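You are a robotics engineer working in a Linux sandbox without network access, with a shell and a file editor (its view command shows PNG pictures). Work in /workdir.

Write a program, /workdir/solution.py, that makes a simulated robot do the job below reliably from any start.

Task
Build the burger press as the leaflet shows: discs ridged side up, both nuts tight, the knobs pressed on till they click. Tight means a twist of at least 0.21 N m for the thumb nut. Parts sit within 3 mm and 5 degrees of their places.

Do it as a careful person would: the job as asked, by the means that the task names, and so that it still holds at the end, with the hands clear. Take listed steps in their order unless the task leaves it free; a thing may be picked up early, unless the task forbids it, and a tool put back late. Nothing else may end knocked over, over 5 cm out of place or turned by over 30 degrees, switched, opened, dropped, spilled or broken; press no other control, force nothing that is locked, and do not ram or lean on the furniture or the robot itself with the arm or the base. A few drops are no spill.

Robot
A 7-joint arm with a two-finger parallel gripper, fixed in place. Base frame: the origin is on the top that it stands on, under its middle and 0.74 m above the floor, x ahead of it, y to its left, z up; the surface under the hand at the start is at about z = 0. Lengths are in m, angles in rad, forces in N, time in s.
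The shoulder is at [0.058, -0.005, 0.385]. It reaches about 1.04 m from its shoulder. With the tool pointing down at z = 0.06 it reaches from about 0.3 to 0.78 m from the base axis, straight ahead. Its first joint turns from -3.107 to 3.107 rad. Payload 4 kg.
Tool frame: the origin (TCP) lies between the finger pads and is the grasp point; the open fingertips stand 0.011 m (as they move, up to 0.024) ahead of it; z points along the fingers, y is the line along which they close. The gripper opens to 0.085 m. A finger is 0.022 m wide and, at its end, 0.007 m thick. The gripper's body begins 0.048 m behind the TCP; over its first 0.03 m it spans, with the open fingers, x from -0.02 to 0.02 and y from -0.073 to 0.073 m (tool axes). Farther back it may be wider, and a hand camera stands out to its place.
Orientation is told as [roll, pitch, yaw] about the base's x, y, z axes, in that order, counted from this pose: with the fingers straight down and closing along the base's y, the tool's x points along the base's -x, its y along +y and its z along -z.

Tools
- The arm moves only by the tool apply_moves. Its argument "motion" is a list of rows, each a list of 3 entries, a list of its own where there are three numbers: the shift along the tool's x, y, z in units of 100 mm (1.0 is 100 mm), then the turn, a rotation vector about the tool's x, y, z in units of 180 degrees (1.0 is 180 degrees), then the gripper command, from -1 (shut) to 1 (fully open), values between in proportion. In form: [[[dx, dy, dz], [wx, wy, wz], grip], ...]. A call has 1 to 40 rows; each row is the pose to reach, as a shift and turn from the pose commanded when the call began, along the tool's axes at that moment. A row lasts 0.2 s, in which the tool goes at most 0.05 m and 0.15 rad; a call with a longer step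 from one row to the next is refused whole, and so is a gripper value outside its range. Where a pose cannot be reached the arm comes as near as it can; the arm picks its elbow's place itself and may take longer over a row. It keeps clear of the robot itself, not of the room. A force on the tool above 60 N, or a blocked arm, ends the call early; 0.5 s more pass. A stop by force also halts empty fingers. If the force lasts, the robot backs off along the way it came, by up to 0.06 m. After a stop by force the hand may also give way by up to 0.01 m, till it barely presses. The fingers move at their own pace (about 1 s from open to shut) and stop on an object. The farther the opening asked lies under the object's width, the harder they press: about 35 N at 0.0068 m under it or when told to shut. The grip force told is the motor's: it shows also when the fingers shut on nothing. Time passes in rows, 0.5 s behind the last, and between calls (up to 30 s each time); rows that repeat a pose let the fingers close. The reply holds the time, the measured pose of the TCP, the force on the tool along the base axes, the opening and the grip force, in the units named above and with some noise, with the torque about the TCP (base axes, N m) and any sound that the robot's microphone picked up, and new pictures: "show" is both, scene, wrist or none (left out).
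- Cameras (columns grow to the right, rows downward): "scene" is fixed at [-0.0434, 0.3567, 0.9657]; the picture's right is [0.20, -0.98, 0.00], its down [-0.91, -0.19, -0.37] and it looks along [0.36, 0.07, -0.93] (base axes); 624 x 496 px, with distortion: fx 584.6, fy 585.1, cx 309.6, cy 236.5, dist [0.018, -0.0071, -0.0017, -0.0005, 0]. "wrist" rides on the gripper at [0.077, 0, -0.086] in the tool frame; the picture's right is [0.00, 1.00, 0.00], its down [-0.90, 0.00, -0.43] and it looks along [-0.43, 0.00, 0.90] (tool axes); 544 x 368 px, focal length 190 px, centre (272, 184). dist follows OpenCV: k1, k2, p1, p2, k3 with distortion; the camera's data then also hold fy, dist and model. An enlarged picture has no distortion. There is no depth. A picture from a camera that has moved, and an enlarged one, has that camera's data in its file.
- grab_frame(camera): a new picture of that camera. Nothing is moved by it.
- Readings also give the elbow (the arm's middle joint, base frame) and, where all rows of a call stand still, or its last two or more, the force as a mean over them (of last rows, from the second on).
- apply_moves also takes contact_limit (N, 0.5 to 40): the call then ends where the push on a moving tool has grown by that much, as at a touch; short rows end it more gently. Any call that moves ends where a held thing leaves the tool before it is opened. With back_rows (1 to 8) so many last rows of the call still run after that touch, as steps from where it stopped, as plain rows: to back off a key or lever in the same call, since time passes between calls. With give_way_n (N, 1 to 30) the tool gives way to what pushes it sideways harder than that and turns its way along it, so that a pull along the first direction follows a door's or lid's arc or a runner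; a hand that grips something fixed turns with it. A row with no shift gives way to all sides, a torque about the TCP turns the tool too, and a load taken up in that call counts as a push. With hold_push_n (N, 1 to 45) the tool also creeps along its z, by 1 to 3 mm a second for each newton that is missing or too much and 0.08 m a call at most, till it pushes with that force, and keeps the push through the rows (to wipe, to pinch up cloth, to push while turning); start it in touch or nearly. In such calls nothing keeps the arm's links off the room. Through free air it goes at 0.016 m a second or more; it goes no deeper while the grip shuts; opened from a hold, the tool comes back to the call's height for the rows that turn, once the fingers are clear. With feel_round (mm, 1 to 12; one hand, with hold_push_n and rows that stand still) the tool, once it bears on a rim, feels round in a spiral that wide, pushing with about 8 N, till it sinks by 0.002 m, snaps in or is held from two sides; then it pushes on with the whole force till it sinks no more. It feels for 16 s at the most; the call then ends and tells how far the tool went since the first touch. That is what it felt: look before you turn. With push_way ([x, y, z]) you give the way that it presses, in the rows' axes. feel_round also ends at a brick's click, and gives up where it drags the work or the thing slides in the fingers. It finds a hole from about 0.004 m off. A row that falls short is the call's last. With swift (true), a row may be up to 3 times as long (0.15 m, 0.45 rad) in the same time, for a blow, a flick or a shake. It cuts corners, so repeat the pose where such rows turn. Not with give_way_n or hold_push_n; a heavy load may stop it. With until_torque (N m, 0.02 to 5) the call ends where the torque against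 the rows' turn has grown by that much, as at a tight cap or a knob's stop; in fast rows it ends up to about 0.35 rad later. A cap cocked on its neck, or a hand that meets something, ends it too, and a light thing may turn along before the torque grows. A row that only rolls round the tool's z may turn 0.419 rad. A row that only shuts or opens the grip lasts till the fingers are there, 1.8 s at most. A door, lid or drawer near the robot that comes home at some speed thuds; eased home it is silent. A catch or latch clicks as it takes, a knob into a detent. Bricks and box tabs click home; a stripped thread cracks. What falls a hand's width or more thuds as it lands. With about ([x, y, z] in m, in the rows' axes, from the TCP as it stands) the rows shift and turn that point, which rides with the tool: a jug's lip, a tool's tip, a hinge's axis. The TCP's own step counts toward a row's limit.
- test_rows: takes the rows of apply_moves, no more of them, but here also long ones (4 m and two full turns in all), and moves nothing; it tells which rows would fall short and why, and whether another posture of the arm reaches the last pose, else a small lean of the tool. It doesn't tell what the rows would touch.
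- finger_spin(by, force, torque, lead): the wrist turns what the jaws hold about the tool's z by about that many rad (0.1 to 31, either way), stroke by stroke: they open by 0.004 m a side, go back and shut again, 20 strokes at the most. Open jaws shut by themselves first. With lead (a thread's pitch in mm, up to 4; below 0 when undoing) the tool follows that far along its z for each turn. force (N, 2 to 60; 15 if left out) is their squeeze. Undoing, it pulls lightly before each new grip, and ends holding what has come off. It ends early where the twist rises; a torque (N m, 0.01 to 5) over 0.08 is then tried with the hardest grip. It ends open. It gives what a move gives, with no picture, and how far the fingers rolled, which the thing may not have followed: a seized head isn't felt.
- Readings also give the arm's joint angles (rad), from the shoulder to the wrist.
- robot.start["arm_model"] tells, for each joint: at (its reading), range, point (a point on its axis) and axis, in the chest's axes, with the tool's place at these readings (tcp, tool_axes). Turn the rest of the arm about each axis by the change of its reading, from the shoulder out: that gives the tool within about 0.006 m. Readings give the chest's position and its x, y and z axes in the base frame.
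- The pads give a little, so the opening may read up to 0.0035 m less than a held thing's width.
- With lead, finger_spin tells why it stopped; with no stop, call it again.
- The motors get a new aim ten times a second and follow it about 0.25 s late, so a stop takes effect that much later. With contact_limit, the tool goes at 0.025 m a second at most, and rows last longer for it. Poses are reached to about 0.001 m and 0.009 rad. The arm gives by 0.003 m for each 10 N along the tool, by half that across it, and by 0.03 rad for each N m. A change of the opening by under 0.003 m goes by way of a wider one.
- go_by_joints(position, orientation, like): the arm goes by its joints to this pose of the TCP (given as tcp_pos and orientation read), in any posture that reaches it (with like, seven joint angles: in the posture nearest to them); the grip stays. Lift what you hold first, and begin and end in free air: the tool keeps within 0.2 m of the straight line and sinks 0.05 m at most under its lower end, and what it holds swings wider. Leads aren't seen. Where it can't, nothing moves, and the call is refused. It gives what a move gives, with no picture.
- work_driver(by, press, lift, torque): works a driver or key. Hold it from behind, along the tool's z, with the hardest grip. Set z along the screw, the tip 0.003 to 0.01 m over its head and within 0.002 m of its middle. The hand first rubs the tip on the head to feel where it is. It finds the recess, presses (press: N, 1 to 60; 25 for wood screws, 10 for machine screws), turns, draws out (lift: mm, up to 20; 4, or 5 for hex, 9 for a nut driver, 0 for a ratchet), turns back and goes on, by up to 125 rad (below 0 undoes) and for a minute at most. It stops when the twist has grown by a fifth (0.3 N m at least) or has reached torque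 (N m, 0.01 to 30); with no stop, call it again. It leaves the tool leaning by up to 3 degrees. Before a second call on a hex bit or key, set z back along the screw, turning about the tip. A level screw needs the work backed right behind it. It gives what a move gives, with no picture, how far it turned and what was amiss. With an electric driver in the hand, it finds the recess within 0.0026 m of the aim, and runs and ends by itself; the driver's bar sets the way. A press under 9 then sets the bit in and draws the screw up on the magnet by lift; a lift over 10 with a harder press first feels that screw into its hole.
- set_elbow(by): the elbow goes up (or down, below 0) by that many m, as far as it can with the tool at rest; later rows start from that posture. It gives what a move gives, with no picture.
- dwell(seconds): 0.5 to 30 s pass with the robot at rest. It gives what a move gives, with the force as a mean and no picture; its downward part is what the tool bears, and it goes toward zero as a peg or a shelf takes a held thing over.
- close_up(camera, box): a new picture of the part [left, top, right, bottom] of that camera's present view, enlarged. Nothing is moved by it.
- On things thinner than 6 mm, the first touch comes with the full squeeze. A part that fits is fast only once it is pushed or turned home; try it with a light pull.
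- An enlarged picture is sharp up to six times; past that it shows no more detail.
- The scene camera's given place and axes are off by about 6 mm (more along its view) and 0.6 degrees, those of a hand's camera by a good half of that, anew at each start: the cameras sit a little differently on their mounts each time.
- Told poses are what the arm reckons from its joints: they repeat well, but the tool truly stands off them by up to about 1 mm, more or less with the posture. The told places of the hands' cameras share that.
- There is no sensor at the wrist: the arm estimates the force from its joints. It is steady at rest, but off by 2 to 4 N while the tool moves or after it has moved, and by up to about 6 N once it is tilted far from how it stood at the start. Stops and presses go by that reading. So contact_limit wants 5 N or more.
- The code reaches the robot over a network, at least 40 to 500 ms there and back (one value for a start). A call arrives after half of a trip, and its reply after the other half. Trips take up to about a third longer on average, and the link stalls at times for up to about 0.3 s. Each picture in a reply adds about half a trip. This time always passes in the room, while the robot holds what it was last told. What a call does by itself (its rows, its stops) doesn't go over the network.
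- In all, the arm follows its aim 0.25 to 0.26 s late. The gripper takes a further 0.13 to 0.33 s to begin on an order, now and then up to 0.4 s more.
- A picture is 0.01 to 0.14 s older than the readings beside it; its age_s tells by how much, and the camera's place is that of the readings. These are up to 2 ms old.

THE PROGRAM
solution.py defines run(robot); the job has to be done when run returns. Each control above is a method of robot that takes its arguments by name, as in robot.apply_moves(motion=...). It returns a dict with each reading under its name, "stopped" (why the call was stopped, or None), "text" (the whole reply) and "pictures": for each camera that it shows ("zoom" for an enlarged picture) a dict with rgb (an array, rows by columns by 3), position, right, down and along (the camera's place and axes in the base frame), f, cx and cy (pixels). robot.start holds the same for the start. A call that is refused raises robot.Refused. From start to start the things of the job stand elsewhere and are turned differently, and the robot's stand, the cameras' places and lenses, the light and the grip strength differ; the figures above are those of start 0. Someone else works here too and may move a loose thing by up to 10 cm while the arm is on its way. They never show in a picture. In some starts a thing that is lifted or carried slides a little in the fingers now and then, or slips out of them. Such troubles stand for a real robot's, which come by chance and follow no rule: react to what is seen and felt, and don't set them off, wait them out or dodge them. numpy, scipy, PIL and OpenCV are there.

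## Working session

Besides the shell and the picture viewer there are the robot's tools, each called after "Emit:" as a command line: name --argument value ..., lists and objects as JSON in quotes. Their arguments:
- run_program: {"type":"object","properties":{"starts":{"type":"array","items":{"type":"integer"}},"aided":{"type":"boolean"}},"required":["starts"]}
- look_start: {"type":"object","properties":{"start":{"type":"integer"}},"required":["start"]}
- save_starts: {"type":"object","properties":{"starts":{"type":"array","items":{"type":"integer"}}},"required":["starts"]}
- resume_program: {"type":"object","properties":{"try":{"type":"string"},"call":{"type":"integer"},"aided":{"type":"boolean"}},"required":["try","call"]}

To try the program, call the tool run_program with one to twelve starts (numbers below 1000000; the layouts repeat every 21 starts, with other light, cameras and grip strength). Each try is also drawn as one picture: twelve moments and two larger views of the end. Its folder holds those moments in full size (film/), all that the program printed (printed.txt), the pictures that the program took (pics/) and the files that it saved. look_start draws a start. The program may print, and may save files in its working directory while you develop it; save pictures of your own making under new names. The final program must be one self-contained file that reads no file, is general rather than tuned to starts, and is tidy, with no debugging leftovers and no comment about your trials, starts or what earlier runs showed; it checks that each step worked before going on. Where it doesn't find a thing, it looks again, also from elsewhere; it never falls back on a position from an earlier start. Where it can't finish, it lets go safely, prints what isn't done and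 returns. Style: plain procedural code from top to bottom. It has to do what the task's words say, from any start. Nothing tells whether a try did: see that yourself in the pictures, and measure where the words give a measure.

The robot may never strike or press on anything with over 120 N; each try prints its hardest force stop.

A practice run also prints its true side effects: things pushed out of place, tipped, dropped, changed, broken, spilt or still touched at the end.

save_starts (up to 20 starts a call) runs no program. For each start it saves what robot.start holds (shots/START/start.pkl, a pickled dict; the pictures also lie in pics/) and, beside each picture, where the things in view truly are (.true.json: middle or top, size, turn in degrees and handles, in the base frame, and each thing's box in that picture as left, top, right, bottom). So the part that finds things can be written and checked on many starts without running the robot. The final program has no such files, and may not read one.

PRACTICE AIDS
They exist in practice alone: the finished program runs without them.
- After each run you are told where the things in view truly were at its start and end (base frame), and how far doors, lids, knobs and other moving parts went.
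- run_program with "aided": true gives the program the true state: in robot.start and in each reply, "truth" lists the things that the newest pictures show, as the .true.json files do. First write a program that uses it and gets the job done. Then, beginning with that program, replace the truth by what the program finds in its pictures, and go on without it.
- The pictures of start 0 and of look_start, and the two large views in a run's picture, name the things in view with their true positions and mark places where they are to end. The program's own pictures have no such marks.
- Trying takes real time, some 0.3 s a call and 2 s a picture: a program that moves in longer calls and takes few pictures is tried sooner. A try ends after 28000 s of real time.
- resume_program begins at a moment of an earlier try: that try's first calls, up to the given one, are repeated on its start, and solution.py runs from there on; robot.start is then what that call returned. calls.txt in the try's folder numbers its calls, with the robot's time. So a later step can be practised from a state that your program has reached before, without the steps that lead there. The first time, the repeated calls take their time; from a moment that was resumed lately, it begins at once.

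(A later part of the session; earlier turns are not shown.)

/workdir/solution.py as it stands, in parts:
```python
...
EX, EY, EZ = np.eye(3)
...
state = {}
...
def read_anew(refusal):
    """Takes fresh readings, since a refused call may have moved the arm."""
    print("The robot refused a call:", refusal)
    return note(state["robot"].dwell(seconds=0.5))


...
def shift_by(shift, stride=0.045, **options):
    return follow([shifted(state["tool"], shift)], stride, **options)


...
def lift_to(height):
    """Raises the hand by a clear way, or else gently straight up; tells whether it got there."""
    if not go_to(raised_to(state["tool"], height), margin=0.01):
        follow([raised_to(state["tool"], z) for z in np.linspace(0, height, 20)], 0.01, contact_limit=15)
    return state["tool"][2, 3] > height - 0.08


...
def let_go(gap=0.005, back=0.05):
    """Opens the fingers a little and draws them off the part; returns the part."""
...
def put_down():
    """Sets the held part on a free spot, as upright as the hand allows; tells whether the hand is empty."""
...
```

```bash
cd /workdir && cat src/p*.py > /tmp/new.py && diff good034.py /tmp/new.py
```

```text
526a527,532
> def read_anew(refusal):
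>     """Takes fresh readings, since a refused call may have moved the arm."""
>     print("The robot refused a call:", refusal)
>     return note(state["robot"].dwell(seconds=0.5))
> 
> 
620,621c626,627
<         except state["robot"].Refused:
<             continue
---
>         except state["robot"].Refused as refusal:
>             read_anew(refusal)
1802a1809,1818
> def spin_by(angle):
>     """Spins the nut on and ends with open fingers, also when the call is broken off; returns the readings."""
>     try:
>         return note(state["robot"].finger_spin(by=float(angle), torque=AMPLE, lead=THREAD_PITCH / MM))
>     except state["robot"].Refused as refusal:
>         reply = read_anew(refusal)
>         set_opening(GRIPS["nut"][0] + 0.01)
>         return reply
> 
> 
1807c1823
<     for _ in range(8):
---
>     for _ in range(12):
1809,1810c1825
<         angle = float(min(2 * np.pi * (max(height, thread) + 0.3 * MM) / THREAD_PITCH, 15))
<         reply = note(state["robot"].finger_spin(by=angle, torque=AMPLE, lead=THREAD_PITCH / MM))
---
>         reply = spin_by(min(2 * np.pi * (max(height, thread) + 0.3 * MM) / THREAD_PITCH, 8.5))
1939a1955,1962
> def get_clear():
>     """Takes the hand, and what it grips, off the work after a step was cut short."""
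>     if state["held"] is not None and state["grip"] > -1:
>         let_go()
>     elif still_held():
>         lift_clear()
> 
> 
1954,1960c1977,1988
<     try:
<         if any(survey(out, height) for out, height in ((0.35, 0.56), (0.3, 0.5), (0.42, 0.5))):
<             build()
<         else:
<             print("The press base or the leaflet was not found.")
<     except robot.Refused as refusal:
<         print("The robot refused a call:", refusal)
---
>     surveyed = False
>     for _ in range(4):
>         try:
>             surveyed = surveyed or any(survey(out, height) for out, height in ((0.35, 0.56), (0.3, 0.5), (0.42, 0.5)))
>             if surveyed:
>                 build()
>             else:
>                 print("The press base or the leaflet was not found.")
>             break
>         except robot.Refused as refusal:
>             read_anew(refusal)
>             get_clear()
```

```bash
cd /workdir && cat src/p*.py > solution.py && cat src/p7_build.py
```

```text
# ---------------------------------------------------------------------------
# Building
# ---------------------------------------------------------------------------
# For each kind, in mm above the table: where its underside sits, and the top
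# of what it has to pass over; then the shape that shows where it goes, and
# the height of that shape's origin.
SEATS = {"disc": (20, 25, "boss", 0), "ring": (20, 32, "disc", 20), "punch": (32, 56, "ring", 20),
         "sleeve": (20, 102, "post", 0), "bridge": (68, 132, "post", 0), "nut": (80, 102, "post", 0),
         "knob": (120, 132, "rod", 32)}
STEPS = [(kind, side * x) for kind, x in (("disc", MOULD_X), ("ring", MOULD_X), ("punch", MOULD_X), ("sleeve", POST_X))
         for side in (-1, 1)]
STEPS += [("bridge", 0.0), ("nut", -POST_X), ("nut", POST_X), ("knob", -MOULD_X), ("knob", MOULD_X)]
# How far above its seat a part meets its thread or its catch
FIRST_TOUCH = {"nut": 7.5 * MM, "knob": 10 * MM}
THREAD_PITCH = 1.25 * MM
TIGHT, AMPLE = 0.21, 0.35


def seat_of(kind, x):
    return state["base"]["pose"] @ pose_of([x, 0, SEATS[kind][0] * MM])


def tool_for(seat, yaw):
    """The tool's pose that puts the held part on the seat, the camera on the side of yaw in the seat's axes."""
    back = np.linalg.inv(state["held"]["pose"])
    spin = yaw - np.arctan2(back[1, 0], back[0, 0])
    if state["held"]["kind"] == "bridge":
        spin = np.pi * np.round(spin / np.pi)
    return seat @ pose_of([0, 0, 0], turn(EZ * spin)) @ back


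def go_over(kind, seat):
    """Carries the held part to where the camera sees its seat past it; returns the yaw to fit it at, or None."""
    yaws = np.linspace(0, 2 * np.pi, 2 if kind == "bridge" else 24, endpoint=False)
    tools = np.array([tool_for(seat, yaw) for yaw in yaws])
    balls = hand_balls(GRIPS[kind][0] + 0.01)
    room = clearance(tools, balls, obstacles())
    twists = bearing_and_twist(tools)[1]
    costs = 0.3 * np.abs(twists) + np.abs(np.sin(yaws))
    costs += 150 * np.maximum(0.015 - clearance(tools, balls[balls[:, 3] > 0], obstacles()), 0)
    rise = max(SEATS[kind][1] + 25, 115) * MM - seat[2, 3]
    for i in [i for i in np.argsort(costs) if room[i] > 0 and in_reach(tools[i], 0.015)][:8]:
        above = shifted(tools[i], EZ * rise)
        aside = turn(EZ * np.sign(twists[i]) * 1.2 * (kind == "bridge"))
        lookout = above @ pose_of([0, 0, 0], aside) @ pose_of(-EX * 0.04)
        if not in_reach(lookout, 0.01):
            lean = leaning(bearing_of(lookout[:3, 3]), least_lean(lookout[:3, 3], 0.03))
            lookout[:3, :3] = swing(lookout[:3, 2], lean) @ lookout[:3, :3]
        if travel(lookout, then=sweep(lookout, above) + [tools[i]]):
            return yaws[i]
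        if not still_held():
            break
    return None


def sight_seat(kind, x):
    """The seat as the camera now sees it, or None if it isn't where it was."""
    _, _, guide, height = SEATS[kind]
    base, spots = state["base"]["pose"], []
    for along in (-POST_X, POST_X) if kind == "bridge" else (x,):
        expected = base @ pose_of([along, 0, height * MM])
        view = snap_part(guide, expected, 0.012)
        pose = fit(guide, expected, [view], freedom([0.0015, 0.0015, 0], 0), 0.005)
        if not edge_scores(guide, pose, [view])[0] > 0.38:
            return None
        spots.append(pose[:3, 3] * [1, 1, 0])
    way = spots[1] - spots[0] if kind == "bridge" else base[:3, 0]
    return pose_of(np.mean(spots, axis=0) + EZ * SEATS[kind][0] * MM, turn(EZ * np.arctan2(way[1], way[0])))


def height_over(seat):
    """How far the held part is above its seat."""
    return (state["tool"] @ state["held"]["pose"])[2, 3] - seat[2, 3]


def line_up(kind, x):
    """Holds the part just over what it has to pass; returns its seat and the yaw, or None."""
    yaw = go_over(kind, seat_of(kind, x))
    if yaw is None or not look_in_hand():
        return None
    seat = sight_seat(kind, x)
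    if seat is None:
        state["base"]["doubtful"] = True
        return None
    entry = shifted(seat, EZ * (SEATS[kind][1] - SEATS[kind][0] + 5) * MM)
    way = sweep(state["tool"], tool_for(shifted(seat, EZ * height_over(seat)), yaw))
    for _ in range(4):
        if not ready_to_fit(kind, state["held"]["pose"]):
            return None
        if not follow(way + [tool_for(entry, yaw)], stride=0.025) or not look_in_hand():
            return None
        way = []
        points = place(state["held"]["pose"], part_points(kind))
        if norm(place(state["tool"] - tool_for(entry, yaw), points)[:, :2]).max() < 0.0005:
            break
    return seat, yaw


def work_in(seat, yaw):
    """Lowers the held part as far as it slides, and feels for the way in where it catches."""
    rest = FIRST_TOUCH.get(state["held"]["kind"], 0)
    for feel in (None, 2.5, 4):
        if feel:
            note(state["robot"].apply_moves(motion=rows_to([state["tool"]] * 3), hold_push_n=8, feel_round=feel))
            shift_by(EZ * (rest - 0.0015 - height_over(seat)), 0.004, contact_limit=12)
        else:
            follow([tool_for(shifted(seat, EZ * (rest - 0.0015)), yaw)], 0.004, contact_limit=12)
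        if not still_held():
            return False
        if height_over(seat) < rest + 0.002:
            return True
    return False


def round_nut(seat, height, yaw):
    """Centres the open fingers on a nut that stands so high above its seat."""
    width, knurl = GRIPS["nut"][:2]
    tips = seat[:3, 3] + EZ * (height + knurl)
    way = leaning(bearing_of(tips), least_lean(tips + EZ * fingertip(width), 0.02))
    goal = pose_of(tips + (EZ + way) * 0.0065 - way * fingertip(width), hand_axes(yaw, way))
    follow(sweep(state["tool"], goal))
    state["held"]["pose"] = np.linalg.inv(state["tool"]) @ shifted(seat, EZ * height)


def spin_by(angle):
    """Spins the nut on and ends with open fingers, also when the call is broken off; returns the readings."""
    try:
        return note(state["robot"].finger_spin(by=float(angle), torque=AMPLE, lead=THREAD_PITCH / MM))
    except state["robot"].Refused as refusal:
        reply = read_anew(refusal)
        set_opening(GRIPS["nut"][0] + 0.01)
        return reply


def spin_down(seat):
    """Spins the nut down its thread; tells whether it is seen to be down."""
    height, thread = height_over(seat), FIRST_TOUCH["nut"] + 0.4 * MM
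    set_opening(GRIPS["nut"][0] + 0.01)
    for _ in range(12):
        round_nut(seat, height, np.arctan2(state["tool"][1, 0], state["tool"][0, 0]))
        reply = spin_by(min(2 * np.pi * (max(height, thread) + 0.3 * MM) / THREAD_PITCH, 8.5))
        sunk = reply.get("fingers rolled", 0) * THREAD_PITCH / (2 * np.pi)
        expected = shifted(seat, EZ * max(height - sunk, 0))
        seen = fit("nut", expected, [snap_part("nut", expected, 0.012)], freedom([0.0002, 0.0002, 0.002], 0), 0.004)
        height, thread = max(seen[2, 3] - seat[2, 3], 0), thread - sunk
        if height < 1.2 * MM and (thread < 0 or "rose to the torque" in str(reply["stopped"])):
            return True
        height = max(height, thread - 0.4 * MM)
    return height < 2.5 * MM


def draw_up(seat):
    """Turns the nut on with the hardest grip till the twist is ample or the fingers slide; returns the twist."""
    round_nut(seat, 0, bearing_of(seat[:3, 3]) + 0.4)
    rest = state["robot"].dwell(seconds=1)["wrist_torque"][2]
    set_opening(0)
    readings, twist = [0, 0], 0
    while twist < AMPLE and len(readings) < 16:
        reply = note(state["robot"].apply_moves(motion=[[[0, 0, 0], [0, 0, 0.06 / np.pi], -1]]))
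        readings.append(reply["wrist_torque"][2] - rest)
        twist = max(twist, np.mean(readings[-3:]))
    set_opening(GRIPS["nut"][0] + 0.01)
    return twist


def screw_on(seat):
    """Spins the nut down and tightens it; tells whether it is down and has taken its thread."""
    if not spin_down(seat):
        return False
    twists = []
    for _ in range(6):
        twists.append(draw_up(seat))
        if twists[-1] > TIGHT:
            print(f"A nut is tight at {twists[-1]:.2f} N m.")
            return True
    if np.median(twists) < TIGHT / 2:
        return False
    state["doubts"].append("a nut is down, but not felt to be tight")
    return True


def press_on(seat, yaw):
    """Presses the knob down, harder each time, till it clicks; tells whether it did."""
    for beyond in (0.002, 0.005, 0.008, 0.012):
        follow([tool_for(shifted(seat, -EZ * beyond), yaw)], 0.003, contact_limit=35)
        if "snap" in state["heard"] or "click" in state["heard"]:
            return follow([tool_for(seat, yaw)])
        if not look_in_hand():
            break
    return False


def sits_on(thing, seat):
    """Whether a picture, from here or from elsewhere, shows the part on that seat."""
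    kind, views = thing["kind"], []
    for again in range(3):
        if again:
            go_to_see(part_middle(kind, seat), 0.25, views, [thing])
        views.append(snap_part(kind, seat, 0.012))
        if edge_scores(kind, nudged(kind, seat, views[-1]), views[-1:])[0] > 0.38:
            return True
    return False


def fit_part(kind, x):
    """Takes the held part to its place, and notes the step as done if it sits there."""
    lined_up = line_up(kind, x)
    if lined_up is None:
        return
    seat, yaw = lined_up
    state["heard"] = ""
    home = work_in(seat, yaw)
    if home and kind == "knob":
        home = press_on(seat, yaw)
    if not home:
        if still_held():
            state["base"]["doubtful"] = True
            lift_clear()
        return
    if kind == "nut":
        home = screw_on(seat)
    thing = let_go()
    if home and sits_on(thing, seat):
        thing.update(pose=seat, step=(kind, x))


def find_base_again():
    """Measures the base anew, takes back the steps whose parts no longer sit on it, and looks for lost parts."""
    base = state["base"]
    middle, views = base["pose"][:3, 3], []
    for _ in range(3):
        if go_to_see(middle, 0.36, views, state["things"]):
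            views.append(snap_part("base", base["pose"], 0.11))
    pose = find_box(views, (middle, 0.3), "base") if views else None
    if pose is not None and likeness("base", pose, views) > likeness("base", base["pose"], views):
        if pose[:3, 0] @ base["pose"][:3, 0] < 0:
            pose = pose @ pose_of([0, 0, 0], turn(EZ * np.pi))
        base["pose"] = pose
    built = {thing["step"]: thing for thing in state["things"] if "step" in thing}
    for step, thing in built.items():
        thing["pose"] = seat_of(*step)
    for (kind, x), thing in built.items():
        covered = any(later in built and later[1] in (x, 0) for later in STEPS[STEPS.index((kind, x)) + 1:])
        bolted = kind == "bridge" and ("nut", -POST_X) in built
        if not covered and not bolted and not sits_on(thing, thing["pose"]):
            del thing["step"]
    if views:
        add_things(find_parts(views, (middle, 0.2), filter(unaccounted, COUNTS), True))


def steps_left():
    done = [thing.get("step") for thing in state["things"]]
    return [step for step in STEPS if step not in done]


def build():
    """Does the leaflet's steps in their order, each with a few tries."""
    tries = dict.fromkeys(STEPS, 0)
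    while steps_left():
        kind, x = steps_left()[0]
        tries[kind, x] += 1
        grip = GRIPS[kind][3] + fingertip(GRIPS[kind][0]) - GRIPS[kind][4]
        state["lean"] = least_lean(place(seat_of(kind, x), EZ * grip), np.radians(10))
        if tries[kind, x] > 8 or not fetch(kind):
            return
        fit_part(kind, x)
        if state["base"].pop("doubtful", False) and put_down():
            find_base_again()


def get_clear():
    """Takes the hand, and what it grips, off the work after a step was cut short."""
    if state["held"] is not None and state["grip"] > -1:
        let_go()
    elif still_held():
        lift_clear()


def finish():
    """Empties the hand, lifts it clear and tells how things stand."""
    if state["held"] is not None and not put_down():
        shift_by(-EZ * state["tool"][2, 3], 0.005, contact_limit=8)
        let_go()
    lift_to(0.3)
    left = [kind for kind, _ in steps_left()] + state["doubts"]
    print("Not done: " + ", ".join(left) if left else "The burger press is built.")


def run(robot):
    state.update(robot=robot, ahead=work_bearing(robot.start["pictures"]["scene"]), things=[], mistaken=[],
                 lookouts=cycle(LOOKOUTS), doubts=[], held=None, grip=1.0, heard="")
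    note(robot.start)
    surveyed = False
    for _ in range(4):
        try:
            surveyed = surveyed or any(survey(out, height) for out, height in ((0.35, 0.56), (0.3, 0.5), (0.42, 0.5)))
            if surveyed:
                build()
            else:
                print("The press base or the leaflet was not found.")
            break
        except robot.Refused as refusal:
            read_anew(refusal)
            get_clear()
    finish()
```

```bash
cd /workdir && cat src/p6_hand.py
```

```text
# ---------------------------------------------------------------------------
# Picking up and putting down
# ---------------------------------------------------------------------------
# In mm: the width, the heights between which the fingers may bear, the height
# of the spot to grip, and how far behind the fingertips that spot best lies.
GRIPS = {"disc": (53, 0, 10, 6, 3.5), "ring": (59, 0, 36, 24, 12), "punch": (12, 15, 86, 68, 18),
         "sleeve": (22, 0, 48, 34, 13), "bridge": (34, 0, 12, 7, 4.5), "nut": (29, 5, 18, 12, 7),
         "knob": (34, 15, 25, 20, 11)}
GRIPS = {name: np.array(sizes) * MM for name, sizes in GRIPS.items()}
STRAIGHT = 0.12


def width_in_hand(kind, held):
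    """How wide a part is between the fingers: across it, or from face to face."""
    return part_height(kind) if abs(held[1, 2]) > 0.7 else GRIPS[kind][0]


def bearing_length(kind, held):
    """Over what length the pads bear on a part that has this pose in the hand."""
    width, low, high = GRIPS[kind][:3]
    heights = np.linspace(low, high, 21)
    lengths = []
    for along in np.linspace(-0.1, 0.1, 51) if kind == "bridge" else [0]:
        x, _, z = place(held, np.outer(heights, EZ) + along * EX).T
        depth = fingertip(width) - z
        lengths.append(((np.abs(x) < 0.0095) & (depth > 0.0005) & (depth < 0.035)).mean() * (high - low))
    return max(lengths)


def resting_hand(kind, held, tilt):
    """The tool's pose that lays a held part on the origin, its axis tilted so far from upright."""
    axis = hand_axes(0) @ held[:3, 2]
    tool = pose_of([0, 0, 0], swing(axis, -leaning(np.arctan2(-axis[1], -axis[0]), tilt)) @ hand_axes(0))
    middle, points = part_middle(kind, tool @ held), place(tool @ held, part_points(kind))
    return shifted(tool, -np.array([middle[0], middle[1], points[:, 2].min()]))


def can_rest(kind, held, tilt):
    balls = hand_balls(width_in_hand(kind, held))
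    heights = place(resting_hand(kind, held, tilt), balls[:, :3])[:, 2]
    return np.all(heights - 1.15 * balls[:, 3] > 0.0018)


def ready_to_fit(kind, held):
    """Whether a part with this pose in the hand can go to its place without being put down first."""
    off = abs(place(held, EZ * GRIPS[kind][3])[0])
    upright = EZ @ hand_axes(0, leaning(0, state["lean"]))
    return (angle_between(held[:3, 2], upright) < STRAIGHT and off < (0.017 if kind == "bridge" else 0.0075)
            and bearing_length(kind, held) > 0.003)


def ways_to_hold(kind):
    """Poses of a part in the hand from which it can be fitted or set down, each with a cost."""
    width, _, _, spot, best_depth = GRIPS[kind]
    offsets = np.outer([0, -4, 4, -8, 8], [MM, 0, 0])
    if kind == "bridge":
        offsets = np.outer([0, -8, 8, -15, 15, -35, 35, -70, 70, -106, 106], [0, MM, 0])
    if kind == "punch":
        offsets = np.vstack([offsets, np.outer([18, -15, -28, -41], [0, 0, MM])])
    ways, balls = [], hand_balls(width)
    for pitch in np.radians(np.r_[-150:151:10]):
        axes = (hand_axes(0) @ turn(EY * pitch)).T
        for (aside, along, up), short in product(offsets, np.array([0, 1.5, 3, 5, 7, 10, 13]) * MM):
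            held = pose_of([aside, 0, fingertip(width) - best_depth + short], axes) @ pose_of([along, 0, -spot - up])
            length = bearing_length(kind, held)
            if length < 0.004 or up < 0 and clearance([np.eye(4)], balls, solids_of(kind, held)[1:])[0] < 0.003:
                continue
            steps = (0 if ready_to_fit(kind, held) and not up else 1 if can_rest(kind, held, 0)
                     else 2 if kind != "bridge" and can_rest(kind, held, np.pi / 2) else None)
            if steps is not None:
                cost = 5 * steps + abs(pitch) + 60 * abs(aside + along + up) + 120 * short + 0.012 / length
                ways.append((cost, held))
    return ways


def ways_by_faces(kind):
    """Poses of a part that the fingers hold by its two faces, only to move it, each with a cost."""
    height, radius = part_height(kind), part_points(kind)[:, 1].max()
    ways = []
    for side, pitch, depth in product((-1, 1), (0, -0.4, 0.4), (0.017, 0.012)):
        rim = pose_of(EZ * (fingertip(height) - depth), turn(EY * pitch))
        held = rim @ pose_of(EZ * radius, turn(EX * side * np.pi / 2)) @ pose_of(-EZ * height / 2)
        ways.append((16 + abs(pitch) - 100 * depth, held))
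    return ways


def grasp_frames(kind, pose):
    """Poses that are as good as the part's own for gripping it, each with a cost."""
    frames, spins = [(0, pose)], np.arange(24) * np.pi / 12
    if kind in ("ring", "sleeve") and pose[2, 2] < 0.5:
        frames.append((0, pose @ pose_of(EZ * part_height(kind), turn(EX * np.pi))))
    if kind == "bridge":
        roll, middle, spins = np.arctan2(pose[2, 1], pose[2, 2]), EZ * part_height(kind) / 2, (0, np.pi)
        frames += [(3 * abs(back), pose @ pose_of(middle, turn(-EX * back)) @ pose_of(-middle))
                   for back in (roll / 2, roll) if abs(back) < 0.7]
    else:
        frames = [(0, frame @ pose_of([0, 0, 0], turn(EZ * np.arctan2(frame[2, 1], frame[2, 0]))))
                  for _, frame in frames]
    return [(cost, frame @ pose_of([0, 0, 0], turn(EZ * spin))) for cost, frame in frames for spin in spins]


def roomy_grasps(thing, ways):
    """The grasps in those ways that have room all round, as (cost, tool pose, opening)."""
    frame_costs, frames = map(np.array, zip(*grasp_frames(thing["kind"], thing["pose"])))
    way_costs, ways = map(np.array, zip(*ways))
    width, solids = width_in_hand(thing["kind"], ways[0]), obstacles([thing])
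    tools = (frames[:, None] @ np.linalg.inv(ways)).reshape(-1, 4, 4)
    costs = (frame_costs[:, None] + way_costs).ravel()
    good = (tools[:, 2, 2] < -0.4) & in_reach(tools)
    tools, costs = tools[good], costs[good]
    twist = np.abs(bearing_and_twist(tools)[1])
    costs += 0.2 * twist + 3 * np.maximum(twist - 2.2, 0) + 2 * np.abs(tools[:, 2, 1]) + 2 * (1 + tools[:, 2, 2])
    costs += 0.7 * ~in_reach(tools, -0.012)
    for failed in thing.get("failed", []):
        costs += 4 * (np.abs(tools[:, :3, 1] @ failed[:3, 1]) > 0.9) * (tools[:, :3, 2] @ failed[:3, 2] > 0.97)
    order, plans = np.argsort(costs), []
    while len(order) and len(plans) < 600:
        batch, order = order[:900], order[900:]
        batch = batch[lowest(tools[batch], hand_balls(width)) > 0.0017]
        for gap, gap_cost in ((0.007, 0), (0.003, 0.8)):
            balls = hand_balls(width + 2 * gap)
            room = np.minimum(*(clearance(tools[batch] @ pose_of(-EZ * back), balls, solids) for back in (0, 0.03)))
            good = (room > 0.0015) & (lowest(tools[batch], balls * [1, 1, 1, 1.15]) > 0.0017)
            totals = costs[batch] + gap_cost + 250 * np.maximum(0.012 - room, 0)
            plans += [(total, tools[i], width + 2 * gap) for total, i in zip(totals[good], batch[good])]
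    return plans


def plan_grasps(thing):
    """Tool poses and openings that take the part, the best first and no two alike."""
    plans, chosen = roomy_grasps(thing, ways_to_hold(thing["kind"])), []
    if thing["kind"] != "punch":
        plans += roomy_grasps(thing, ways_by_faces(thing["kind"]))
    for _, tool, opening in sorted(plans, key=lambda plan: plan[0]):
        if len(chosen) < 12 and all(np.abs(tool - other)[:3, :3].max() > 0.15 for other, _ in chosen):
            chosen.append((tool, opening))
    return chosen


def still_held():
    """Whether the part is still in the fingers; a lost one is noted as lying under the hand."""
    thing = state["held"]
    if thing is not None and state["opening"] < width_in_hand(thing["kind"], thing["pose"]) - 0.005:
        note(state["robot"].dwell(seconds=1))
    if thing is not None and state["opening"] < 0.004:
        print(f"A {thing['kind']} slipped out of the fingers.")
        state["held"] = None
        spot = (state["tool"] @ thing["pose"])[:3, 3] * [1, 1, 0]
        state["things"].insert(0, {"kind": thing["kind"], "pose": pose_of(spot)})
        set_opening(FULL_OPEN)
    return state["held"] is not None


def look_in_hand():
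    """Measures how the held part sits in the fingers; tells whether it was seen there."""
    if not still_held():
        return False
    kind, held = state["held"]["kind"], state["held"]["pose"]
    points = place(held, part_points(kind))
    view = snap(place(state["tool"], points[points[:, 0] > -0.03]), 0.012)
    tool, grip = state["tool"], place(held, EZ * GRIPS[kind][3]) * [kind != "bridge", 1, 1]
    results = []
    for pitch, play in ((0, 1), (0, 4), (-0.2, 4), (0.2, 4), (-0.45, 4), (0.45, 4)):
        start = tool @ pose_of(grip, turn(EY * pitch)) @ shifted(held, -grip)
        basis = freedom(np.array([play, 0.4, play]) * MM, [0.005, 0.025 * play, 0.005], tool[:3, :3])
        pose = fit(kind, start, [view], basis, 0.0025 * play)
        results.append((np.nan_to_num(edge_scores(kind, pose, [view])[0]) - 0.01 * play, pose))
    score, pose = max(results, key=lambda result: result[0])
    if score > 0.36:
        state["held"]["pose"] = np.linalg.inv(tool) @ pose
    return score > 0.36


def drag_clear():
    """Draws a bridge that is held by one end to where it has more room, and leaves it there."""
    balls, solids = carried_balls(), obstacles()
    ways = [[shifted(state["tool"], EZ * 0.004 + heading(angle) * length) for length in np.arange(10) * 0.01]
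            for angle in np.arange(16) * np.pi / 8]
    merits = [20 * np.minimum(clearance(way, balls, solids + state["boards"]), 0).sum() + in_reach(way).all()
              + on_table(spread(way, balls), 0.02).all() + clearance(way, balls, solids)[-1] for way in ways]
    follow(ways[np.argmax(merits)], 0.005, contact_limit=15)
    shift_by(EZ * (0.002 - lowest([state["tool"]], hand_balls(state["opening"]))[0]), 0.003, contact_limit=10)
    if still_held():
        let_go()


def lift_clear():
    """Lifts the held part off the table or off the press, or lets go of it; tells whether it is still held."""
    kind, held = state["held"]["kind"], state["held"]["pose"]
    points = place(state["tool"] @ held, part_points(kind))
    if kind == "bridge" and abs(local(held, EZ * fingertip(state["opening"]))[0]) > 0.055:
        drag_clear()
    elif over_base(points):
        if not feel_way(shifted(state["tool"], EZ * max(0.14 - points[:, 2].min(), 0.01)), 0.005, 12) and still_held():
            let_go()
    else:
        lifted = shifted(state["tool"], EZ * 0.014)
        follow([lifted, lifted @ pose_of(-EZ * 0.03)], stride=0.015)
    return still_held()


def pick_up(thing):
    """Takes a measured part and lifts it clear; tells whether it is in the hand."""
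    kind = thing["kind"]
    for grasp, opening in plan_grasps(thing):
        engaged = fingertip(opening) - local(grasp, place(thing["pose"], part_points(kind)))[:, 2].min()
        entry = grasp @ pose_of(-EZ * min(engaged + 0.008, 0.06))
        before = entry @ pose_of(-EZ * 0.025)
        if abs(state["opening"] - opening) > 0.003:
            set_opening(opening)
        if travel(before, [entry, grasp]) and (not wrist_turned_over() or travel(before, [entry, grasp])):
            break
    else:
        thing["blocked"] = thing.get("blocked", 0) + 1
        return False
    view = snap_part(kind, thing["pose"], 0.012)
    if not edge_scores(kind, nudged(kind, thing["pose"], view), [view])[0] > 0.38:
        return False
    thing.setdefault("failed", []).append(grasp)
    if not follow([entry]):
        return False
    follow([grasp], contact_limit=9)
    if norm(state["tool"][:3, 3] - grasp[:3, 3]) < 0.0035:
        set_opening(0)
        held = np.linalg.inv(state["tool"]) @ thing["pose"]
        if -0.004 < state["opening"] - width_in_hand(kind, held) < 0.003:
            forget(thing)
            state["held"] = {"kind": kind, "pose": held}
            return lift_clear()
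        set_opening(opening)
    follow([before], stride=0.02)
    return False


def let_go(gap=0.005, back=0.05):
    """Opens the fingers a little and draws them off the part; returns the part."""
    thing = {"kind": state["held"]["kind"], "pose": state["tool"] @ state["held"]["pose"]}
    if state["grip"] == -1:
        set_opening(max(state["opening"], width_in_hand(thing["kind"], state["held"]["pose"])) + 2 * gap)
    state["held"] = None
    state["things"].insert(0, thing)
    follow([state["tool"] @ pose_of(-EZ * (back + 0.025 * (thing["kind"] == "punch")))], stride=0.025)
    return thing


def free_spots(kind, held, tilt):
    """Tool poses that lay the held part on bare table where it can be taken up again, the best first."""
    spots = np.array([SHOULDER * [1, 1, 0] + out * heading(state["ahead"] + off)
                      for out in np.arange(0.32, 0.67, 0.03) for off in np.arange(-1.5, 1.5, 0.06)])
    solids = obstacles() + state["boards"]
    spots = spots[on_table(spots, 0.07) & (distance_to(solids, spots) > 0.035)]
    rest = resting_hand(kind, held, tilt)
    retake = pose_of(rest[:3, 3], hand_axes(0, unit(-(rest @ held)[:3, 2] - 1.1 * EZ)))
    places = np.array([pose_of(spot, axes) for axes in turn(np.outer(np.arange(12) * np.pi / 6, EZ))
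                       for spot in spots]).reshape(-1, 4, 4)
    for pose in (rest, shifted(rest @ pose_of(-EZ * 0.05), EZ * 0.02), retake):
        places = places[in_reach(places @ pose, -0.015)]
    places = places[np.abs(bearing_and_twist(places @ rest)[1]) < 2.2]
    tools = places @ rest
    outline = spread(tools, place(held, part_points(kind)[::3]))
    room = np.minimum(distance_to(solids, outline), local(state["front"], outline)[..., 1] - 0.04).min(1)
    costs = 40 * np.maximum(0.075 - room, 0) + 2 * norm(tools[:, :3, 3] - state["tool"][:3, 3])
    costs += 0.15 * np.abs(tools - state["tool"])[:, :3, :3].sum((1, 2)) + 5 * ~on_bare_wood(places[:, :3, 3], 0.045)
    places = places[room > 0.015][np.argsort(costs[room > 0.015])][:400]
    tools, balls = places @ rest, hand_balls(width_in_hand(kind, held) + 0.014)
    return tools[(clearance(tools, balls, obstacles()) > 0.015) & (clearance(tools, balls, state["boards"]) > 0.004)
                 & (clearance(places @ retake, balls[balls[:, 0] == 0], obstacles()) > 0.015)]


def put_down():
    """Sets the held part on a free spot, as upright as the hand allows; tells whether the hand is empty."""
    for margin in (0.025, 0.025, 0.012, 0.003, 0.003):
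        if not still_held():
            return True
        kind, held = state["held"]["kind"], state["held"]["pose"]
        steady = [0, 0.1, 0.2, 0.35] + [0.6, 0.9] * (kind == "bridge")
        tilts = steady + [np.pi / 2, 1.2, np.pi, angle_between(held[:3, 2], -EZ)]
        tilt = next((tilt for tilt in tilts if can_rest(kind, held, tilt)), tilts[-1])
        for tool in free_spots(kind, held, tilt)[:60:4]:
            if travel(shifted(tool, EZ * 0.04), [tool], margin) or not still_held():
                break
        else:
            continue
        look_in_hand()
        if state["held"] and np.abs(place(state["held"]["pose"] - held, part_points(kind))).max() < 0.0025:
            if feel_way(shifted(tool, EZ * 0.005), 0.005, 10):
                follow([shifted(tool, -EZ * 0.0012)], stride=0.002, contact_limit=7)
            if still_held():
                let_go(0.006)
    return state["held"] is None


def locate(thing):
    """Measures a part; one that isn't where it was thought to be is forgotten."""
    if inspect(thing):
        return True
    state["mistaken"].append((thing["kind"], middle_of(thing)))
    forget(thing)
    return False


def make_room(thing):
    """Moves away the nearest loose part that crowds this one."""
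    points = place(thing["pose"], part_points(thing["kind"]))
    gaps = [(distance_to(solids_of(other["kind"], other["pose"]), points).min(), other)
            for other in loose(COUNTS) if other is not thing]
    for gap, other in sorted(gaps, key=lambda pair: pair[0])[:3]:
        if gap < 0.12 and locate(other) and pick_up(other):
            look_in_hand()
            put_down()
            return


def fetch(kind):
    """Gets a part of that kind into the hand, held so that it can be fitted; tells whether that worked."""
    for _ in range(16):
        if not put_down() or not (loose([kind]) or search(kind)):
            return False
        thing = min(loose([kind]), key=lambda part: 3 * part.get("blocked", 0) + len(part.get("failed", [])) // 2
                    - 7 * over_base(middle_of(part)))
        if thing.get("blocked"):
            make_room(thing)
        if put_down() and locate(thing) and pick_up(thing) and look_in_hand():
            if ready_to_fit(kind, state["held"]["pose"]):
                return True
    return False
```

```bash
cd /workdir && cat src/p1_shapes.py src/p5_look.py
```

```text
"""Builds the burger press: discs, rings, punches, sleeves, bridge, thumb nuts, knobs."""
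from itertools import combinations, cycle, islice, product

import cv2
import numpy as np
from numpy.lib.stride_tricks import sliding_window_view
from scipy.optimize import least_squares
from scipy.spatial.transform import Rotation

MM = 0.001
EX, EY, EZ = np.eye(3)

# ---------------------------------------------------------------------------
# The parts. A profile is a list of (radius, height) in mm, turned about z.
# ---------------------------------------------------------------------------
PROFILES = {
    "disc": [(0, 5), (9.5, 5), (9.5, 0), (26.5, 0), (26.5, 10), (24.6, 12.3), (0, 12.3)],
    "ring": [(27.1, 1.5), (27.9, 0), (29.5, 0), (29.5, 36), (27.9, 36), (27.1, 34.5), (27.1, 1.5)],
    "punch": [(0, 0), (24.5, 0), (26.5, 2), (26.5, 12), (6, 12), (6, 86.5), (4.5, 88), (4, 88), (4, 98.8),
              (2.8, 100), (0, 100)],
    "sleeve": [(5.4, 1.5), (6.9, 0), (11, 0), (11, 48), (6.9, 48), (5.4, 46.5), (5.4, 1.5)],
    "nut": [(4.6, 1.6), (5.3, 0), (9, 0), (9, 5), (14.5, 5), (14.5, 18), (5.3, 18), (4.6, 16.4), (4.6, 1.6)],
    "knob": [(0, 12.3), (4.2, 12.3), (4.2, 1.5), (5.7, 0), (10, 0), (10, 12), (17, 15), (17, 25), (12, 30), (0, 30)],
    "stem": [(6, 15), (6, 86.5), (4.5, 88), (4, 88), (4, 100), (0, 100)],
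    "rod": [(6, 74), (6, 86.5), (4.5, 88), (4, 88), (4, 98.8), (2.8, 100), (0, 100)],
    "post": [(4.8, 77), (4, 78), (4, 100.3), (3, 102), (0, 102)],
    "boss": [(8.8, 20), (8.8, 22.5), (7.1, 25), (0, 25)],
}
PROFILES = {name: np.array(points) * MM for name, points in PROFILES.items()}
COUNTS = {"disc": 2, "ring": 2, "punch": 2, "sleeve": 2, "bridge": 1, "nut": 2, "knob": 2}
MOULD_X, POST_X, POST_TOP = 41 * MM, 100 * MM, 102 * MM
BOXES = {"base": (239, 99, 19.5), "bridge": (231.7, 33.7, 12), "dark board": (190, 270, 8),
         "pale board": (260, 260, 8), "rib": (8, 60, 10), "leaflet": (420, 324, 1), "stand": (64, 125, 92),
         "stand plate": (140, 200, 8)}
BOXES = {name: np.array(size) * MM for name, size in BOXES.items()}
RIBS = np.array([(-70, 90, 8), (70, 90, 8)]) * MM
BASE_PINS = [("post", -POST_X), ("boss", -MOULD_X), ("boss", MOULD_X), ("post", POST_X)]
BRIDGE_HOLES = [(-POST_X, 5.5 * MM), (-MOULD_X, 6.8 * MM), (MOULD_X, 6.8 * MM), (POST_X, 5.5 * MM)]

# ---------------------------------------------------------------------------
# The robot
# ---------------------------------------------------------------------------
SHOULDER = np.array([0.06, 0.0, 0.385])
UPPER_ARM, FOREARM, HAND = 0.4208, 0.3144, 0.3095
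PICTURE, FOCUS = np.array([544, 368]), 190.2
MOUNT = np.array([[0, -0.902585, -0.430511, 0.077], [1, 0, 0, 0], [0, -0.430511, 0.902585, -0.086], [0, 0, 0, 1]])
FULL_OPEN = 0.085

# What is known about the robot and the table; run() fills it.
state = {}


# ---------------------------------------------------------------------------
# Geometry. A pose is a 4 x 4 matrix.
# ---------------------------------------------------------------------------
def norm(v):
    return np.linalg.norm(v, axis=-1)


def unit(v):
    return v / np.maximum(norm(v), 1e-12)[..., None]


def turn(vector):
    return Rotation.from_rotvec(vector).as_matrix()


def turn_vector(matrix):
    return Rotation.from_matrix(matrix[:3, :3]).as_rotvec()


def angle_between(a, b):
    return np.arctan2(norm(np.cross(a, b)), a @ b)


def swing(a, b):
    """The shortest turn from direction a to direction b."""
    axis = np.cross(a, b)
    return turn(unit(axis if norm(axis) > 1e-9 else EX) * angle_between(a, b))


def heading(angle):
    return np.array([np.cos(angle), np.sin(angle), 0.0])


def wrap(angle):
    return (angle + np.pi) % (2 * np.pi) - np.pi


def pose_of(position, axes=np.eye(3)):
    pose = np.eye(4)
    pose[:3, :3], pose[:3, 3] = axes, position
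    return pose


def shifted(pose, shift):
    return pose_of(pose[:3, 3] + shift, pose[:3, :3])


def place(pose, points):
    return np.asarray(points) @ pose[:3, :3].T + pose[:3, 3]


def local(pose, points):
    return (np.asarray(points) - pose[:3, 3]) @ pose[:3, :3]


# ---------------------------------------------------------------------------
# Looking round
# ---------------------------------------------------------------------------
# Where the hand goes in a search: bearing from the work, lean, distance from the shoulder and height
LOOKOUTS = [(0, 0.1, 0.35, 0.5), (-0.5, 0.2, 0.4, 0.45), (-1.0, -0.2, 0.3, 0.35), (-1.6, -0.3, 0.25, 0.25),
            (-0.5, -0.4, 0.25, 0.25), (0.5, -0.3, 0.3, 0.3), (0.9, 0.2, 0.4, 0.45), (0.4, 0.4, 0.55, 0.45),
            (-0.7, 0.5, 0.6, 0.4)]


def loose(kinds):
    """The known parts of those kinds that are not yet built in."""
    return [thing for thing in state["things"] if thing["kind"] in kinds and "step" not in thing]


def forget(thing):
    state["things"] = [other for other in state["things"] if other is not thing]


def middle_of(thing):
    return part_middle(thing["kind"], thing["pose"])


def unaccounted(kind):
    return COUNTS[kind] - sum(thing["kind"] == kind for thing in state["things"])


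def add_things(found):
    """Notes the parts found, as far as some of their kind are unaccounted for."""
    for thing in found:
        if unaccounted(thing["kind"]) > 0 and not any(overlap(thing, other) for other in loose([thing["kind"]])):
            doubts = [spot for kind, spot in state["mistaken"] if kind == thing["kind"]]
            if thing["score"] > SURE or all(norm(spot - middle_of(thing)) > 0.03 for spot in doubts):
                state["things"].append(thing)


def fit_camera(views):
    """Finds how the camera sits on the hand, and where the base is, from the base's posts and bosses.

    Returns the typical miss in pixels."""
    base = state["base"]
    for reach in (0.012, 0.002):
        seen = []
        for view in views:
            rough = fit("base", base["pose"], [view], freedom(reach / 3, reach / 3), reach)
            for name, x in BASE_PINS:
                pin = fit(name, rough @ pose_of(x * EX), [view], freedom([0.0007, 0.0007, 0], 0), 0.002)
                top = EZ * part_height(name)
                if in_sight(view, place(pin, top), 12) and edge_scores(name, pin, [view])[0] > 0.35:
                    seen.append((view, x * EX + top, project(view, place(pin, top))))
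        if len(seen) < 10:
            return np.inf
        start = base["pose"]

        def misses(x):
            state["camera_fix"] = pose_of(x[:3], turn(x[3:6]))
            base["pose"] = start @ pose_of([x[6], x[7], 0], turn(EZ * x[8]))
            pixels = [project(view, place(base["pose"], point)) - pixel for view, point, pixel in seen]
            return np.concatenate(pixels + [30 * x[:6]])

        left = misses(least_squares(misses, np.zeros(9), loss="soft_l1", f_scale=0.4, x_scale=MM).x)
    return np.median(np.abs(left))


def calibrate(overviews):
    """Looks at the base with the hand turned every way, and fits the camera to those views."""
    base, views, earlier = state["base"], [], []
    for twist in (-2.3, -1.2, 0, 1.2, 2.3):
        if go_to_see(place(base["pose"], 0.05 * EZ), 0.25, earlier[-2:], [base], (twist - 0.2, twist + 0.2)):
            for side in (-1, 1):
                views.append(snap(place(base["pose"], [(side * MOULD_X, 0, 0.02), (side * POST_X, 0, 0.1)]), 0.025))
            earlier.append(views[-1])
    return len(earlier) > 2 and fit_camera(overviews + views) < 1


def work_bearing(scene):
    """The bearing of the spot that the scene camera looks at."""
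    eye, along = np.array(scene["position"]), np.array(scene["along"])
    return bearing_of(eye - along * eye[2] / along[2])


def survey(out, height):
    """Maps the table, calibrates the camera on the base and notes the parts; tells whether that worked."""
    ahead = state["ahead"]
    side = 1 if bearing_and_twist(state["tool"])[0] > ahead else -1
    area = state["area"] = (SHOULDER + 0.3 * heading(ahead), 0.9)
    state.update(things=[], boards=[], room=[], camera_fix=np.eye(4))
    lift_to(0.4)
    plan = [(0.75, 0.3), (0.25, 0.1), (-0.25, 0.1), (-0.75, 0.3)]
    views = [view for view in (overview(ahead + side * off, lean, out, height) for off, lean in plan) if view]
    if len(views) < 2:
        return False
    learn_light(views)
    pose = find_box(views, area, "base") if map_room(views, area) else None
    if pose is None:
        return False
    state["base"] = {"kind": "base", "pose": pose}
    state["things"] = [state["base"]]
    unknown_parts = (pose_of([0, 0, 0]), np.array([3, 3, 0.1]))
    state["boards"] = [unknown_parts]
    calibrated = calibrate(views)
    state["boards"] = []
    if not calibrated or not map_room(views, area):
        return False
    for kind in ("dark board", "pale board"):
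        pose = find_box(views, area, kind)
        if pose is not None:
            state["boards"] += [(middle, half + [2 * MM, 2 * MM, 0]) for middle, half in solids_of(kind, pose)]
    for least in (LIKELY, 0):
        add_things(thing for thing in find_parts(views, area, filter(unaccounted, COUNTS)) if thing["score"] > least)
    return True


def search(kind):
    """Looks over the table from one place after another till a loose part of that kind shows."""
    views, found = [], []
    for off, lean, out, height in islice(state["lookouts"], len(LOOKOUTS)):
        view = overview(state["ahead"] + off, lean, out, height)
        if view:
            views = views[-1:] + [view]
            found += find_parts(views, state["area"], [kind], True)
            add_things(thing for thing in found if thing["score"] > LIKELY)
        if loose([kind]):
            return True
    add_things(sorted(found, key=lambda thing: -thing["score"]))
    return bool(loose([kind]))


def snap_part(kind, pose, margin):
    return snap(place(pose, part_points(kind)), margin)


def spot_again(thing, view):
    """The pose at which a wide view shows a part that has left its place, or None."""
    found = find_parts([view], (middle_of(thing), 0.24), [thing["kind"]], True, thing)
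    return found[0]["pose"] if found else None


def nudged(kind, pose, view):
    """The pose, shifted by no more than the arm's own error to where the view shows the part."""
    seen = fit(kind, pose, [view], freedom([MM, MM, 0], 0), 0.003)
    return seen if norm(seen[:3, 3] - pose[:3, 3]) < 0.0025 else pose


def inspect(thing):
    """Measures a loose part from two sides; tells whether it was found."""
    kind, taken, good = thing["kind"], [], []
    for _ in range(6):
        if not go_to_see(middle_of(thing), 0.28 if kind in ("bridge", "punch") else 0.23, taken[-3:], [thing]):
            unwind()
            continue
        view = snap_part(kind, thing["pose"], 0.025)
        taken.append(view)
        pose = settle(kind, thing["pose"], good + [view], True)[1]
        seen = dict(thing, pose=nudged(kind, pose, view))
        if likeness(kind, seen["pose"], [view]) < LIKELY or is_another(seen, [view], thing):
            moved = spot_again(thing, snap_part(kind, thing["pose"], 0.13))
            if moved is None:
                continue
            good, view = [], snap_part(kind, moved, 0.025)
            pose = settle(kind, moved, [view], True)[1]
        good = [other for other in good + [view] if likeness(kind, nudged(kind, pose, other), [other]) > LIKELY]
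        if good:
            thing["pose"] = pose
        if len(good) > 1:
            return True
    return False
```

```bash
cd /workdir && python3 - <<'EOF'
p='src/p7_build.py'
s=open(p).read()
a='''    if state["held"] is not None and not put_down():
        shift_by(-EZ * state["tool"][2, 3], 0.005, contact_limit=8)
        let_go()
    lift_to(0.3)
    left ='''
b='''    try:
        if state["held"] is not None and not put_down():
            shift_by(-EZ * state["tool"][2, 3], 0.005, contact_limit=8)
            let_go()
        lift_to(0.3)
    except state["robot"].Refused as refusal:
        read_anew(refusal)
    left ='''
assert s.count(a)==1
open(p,'w').write(s.replace(a,b))
EOF
cat src/p*.py > solution.py && python3 x/lint.py; python3 -c "import solution"; grep -n "open(\|pickle\|imwrite\|truth\|start [0-9]\|SAVED" solution.py; grep -n "#" solution.py | grep -v -- "-----" ; cp solution.py cand038.py
```

```text
unused ['run']
unwind undefined {'refusal'}
spin_by undefined {'refusal'}
finish undefined {'refusal'}
run undefined {'refusal'}
long []
14:# The parts. A profile is a list of (radius, height) in mm, turned about z.
41:# The robot
49:# What is known about the robot and the table; run() fills it.
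54:# Geometry. A pose is a 4 x 4 matrix.
109:# Fitting a part's edges to pictures
306:# Reach and free room
517:# Moving
651:# Taking pictures
731:# Finding things. A chart is a picture laid flat on a level plane.
735:# Midway between the table and the top of a board
740:# Radius and height of the circle by which a kind is spotted
742:# The angles of a part's axis from upright: the usual ones, all that are tried, and when it lies on its side
747:# Parts that look much alike when turned over about this height
1190:# Looking round
1192:# Where the hand goes in a search: bearing from the work, lean, distance from the shoulder and height
1358:# Picking up and putting down
1360:# In mm: the width, the heights between which the fingers may bear, the height
1361:# of the spot to grip, and how far behind the fingertips that spot best lies.
1686:# Building
1688:# For each kind, in mm above the table: where its underside sits, and the top
1689:# of what it has to pass over; then the shape that shows where it goes, and
1690:# the height of that shape's origin.
1697:# How far above its seat a part meets its thread or its catch
```

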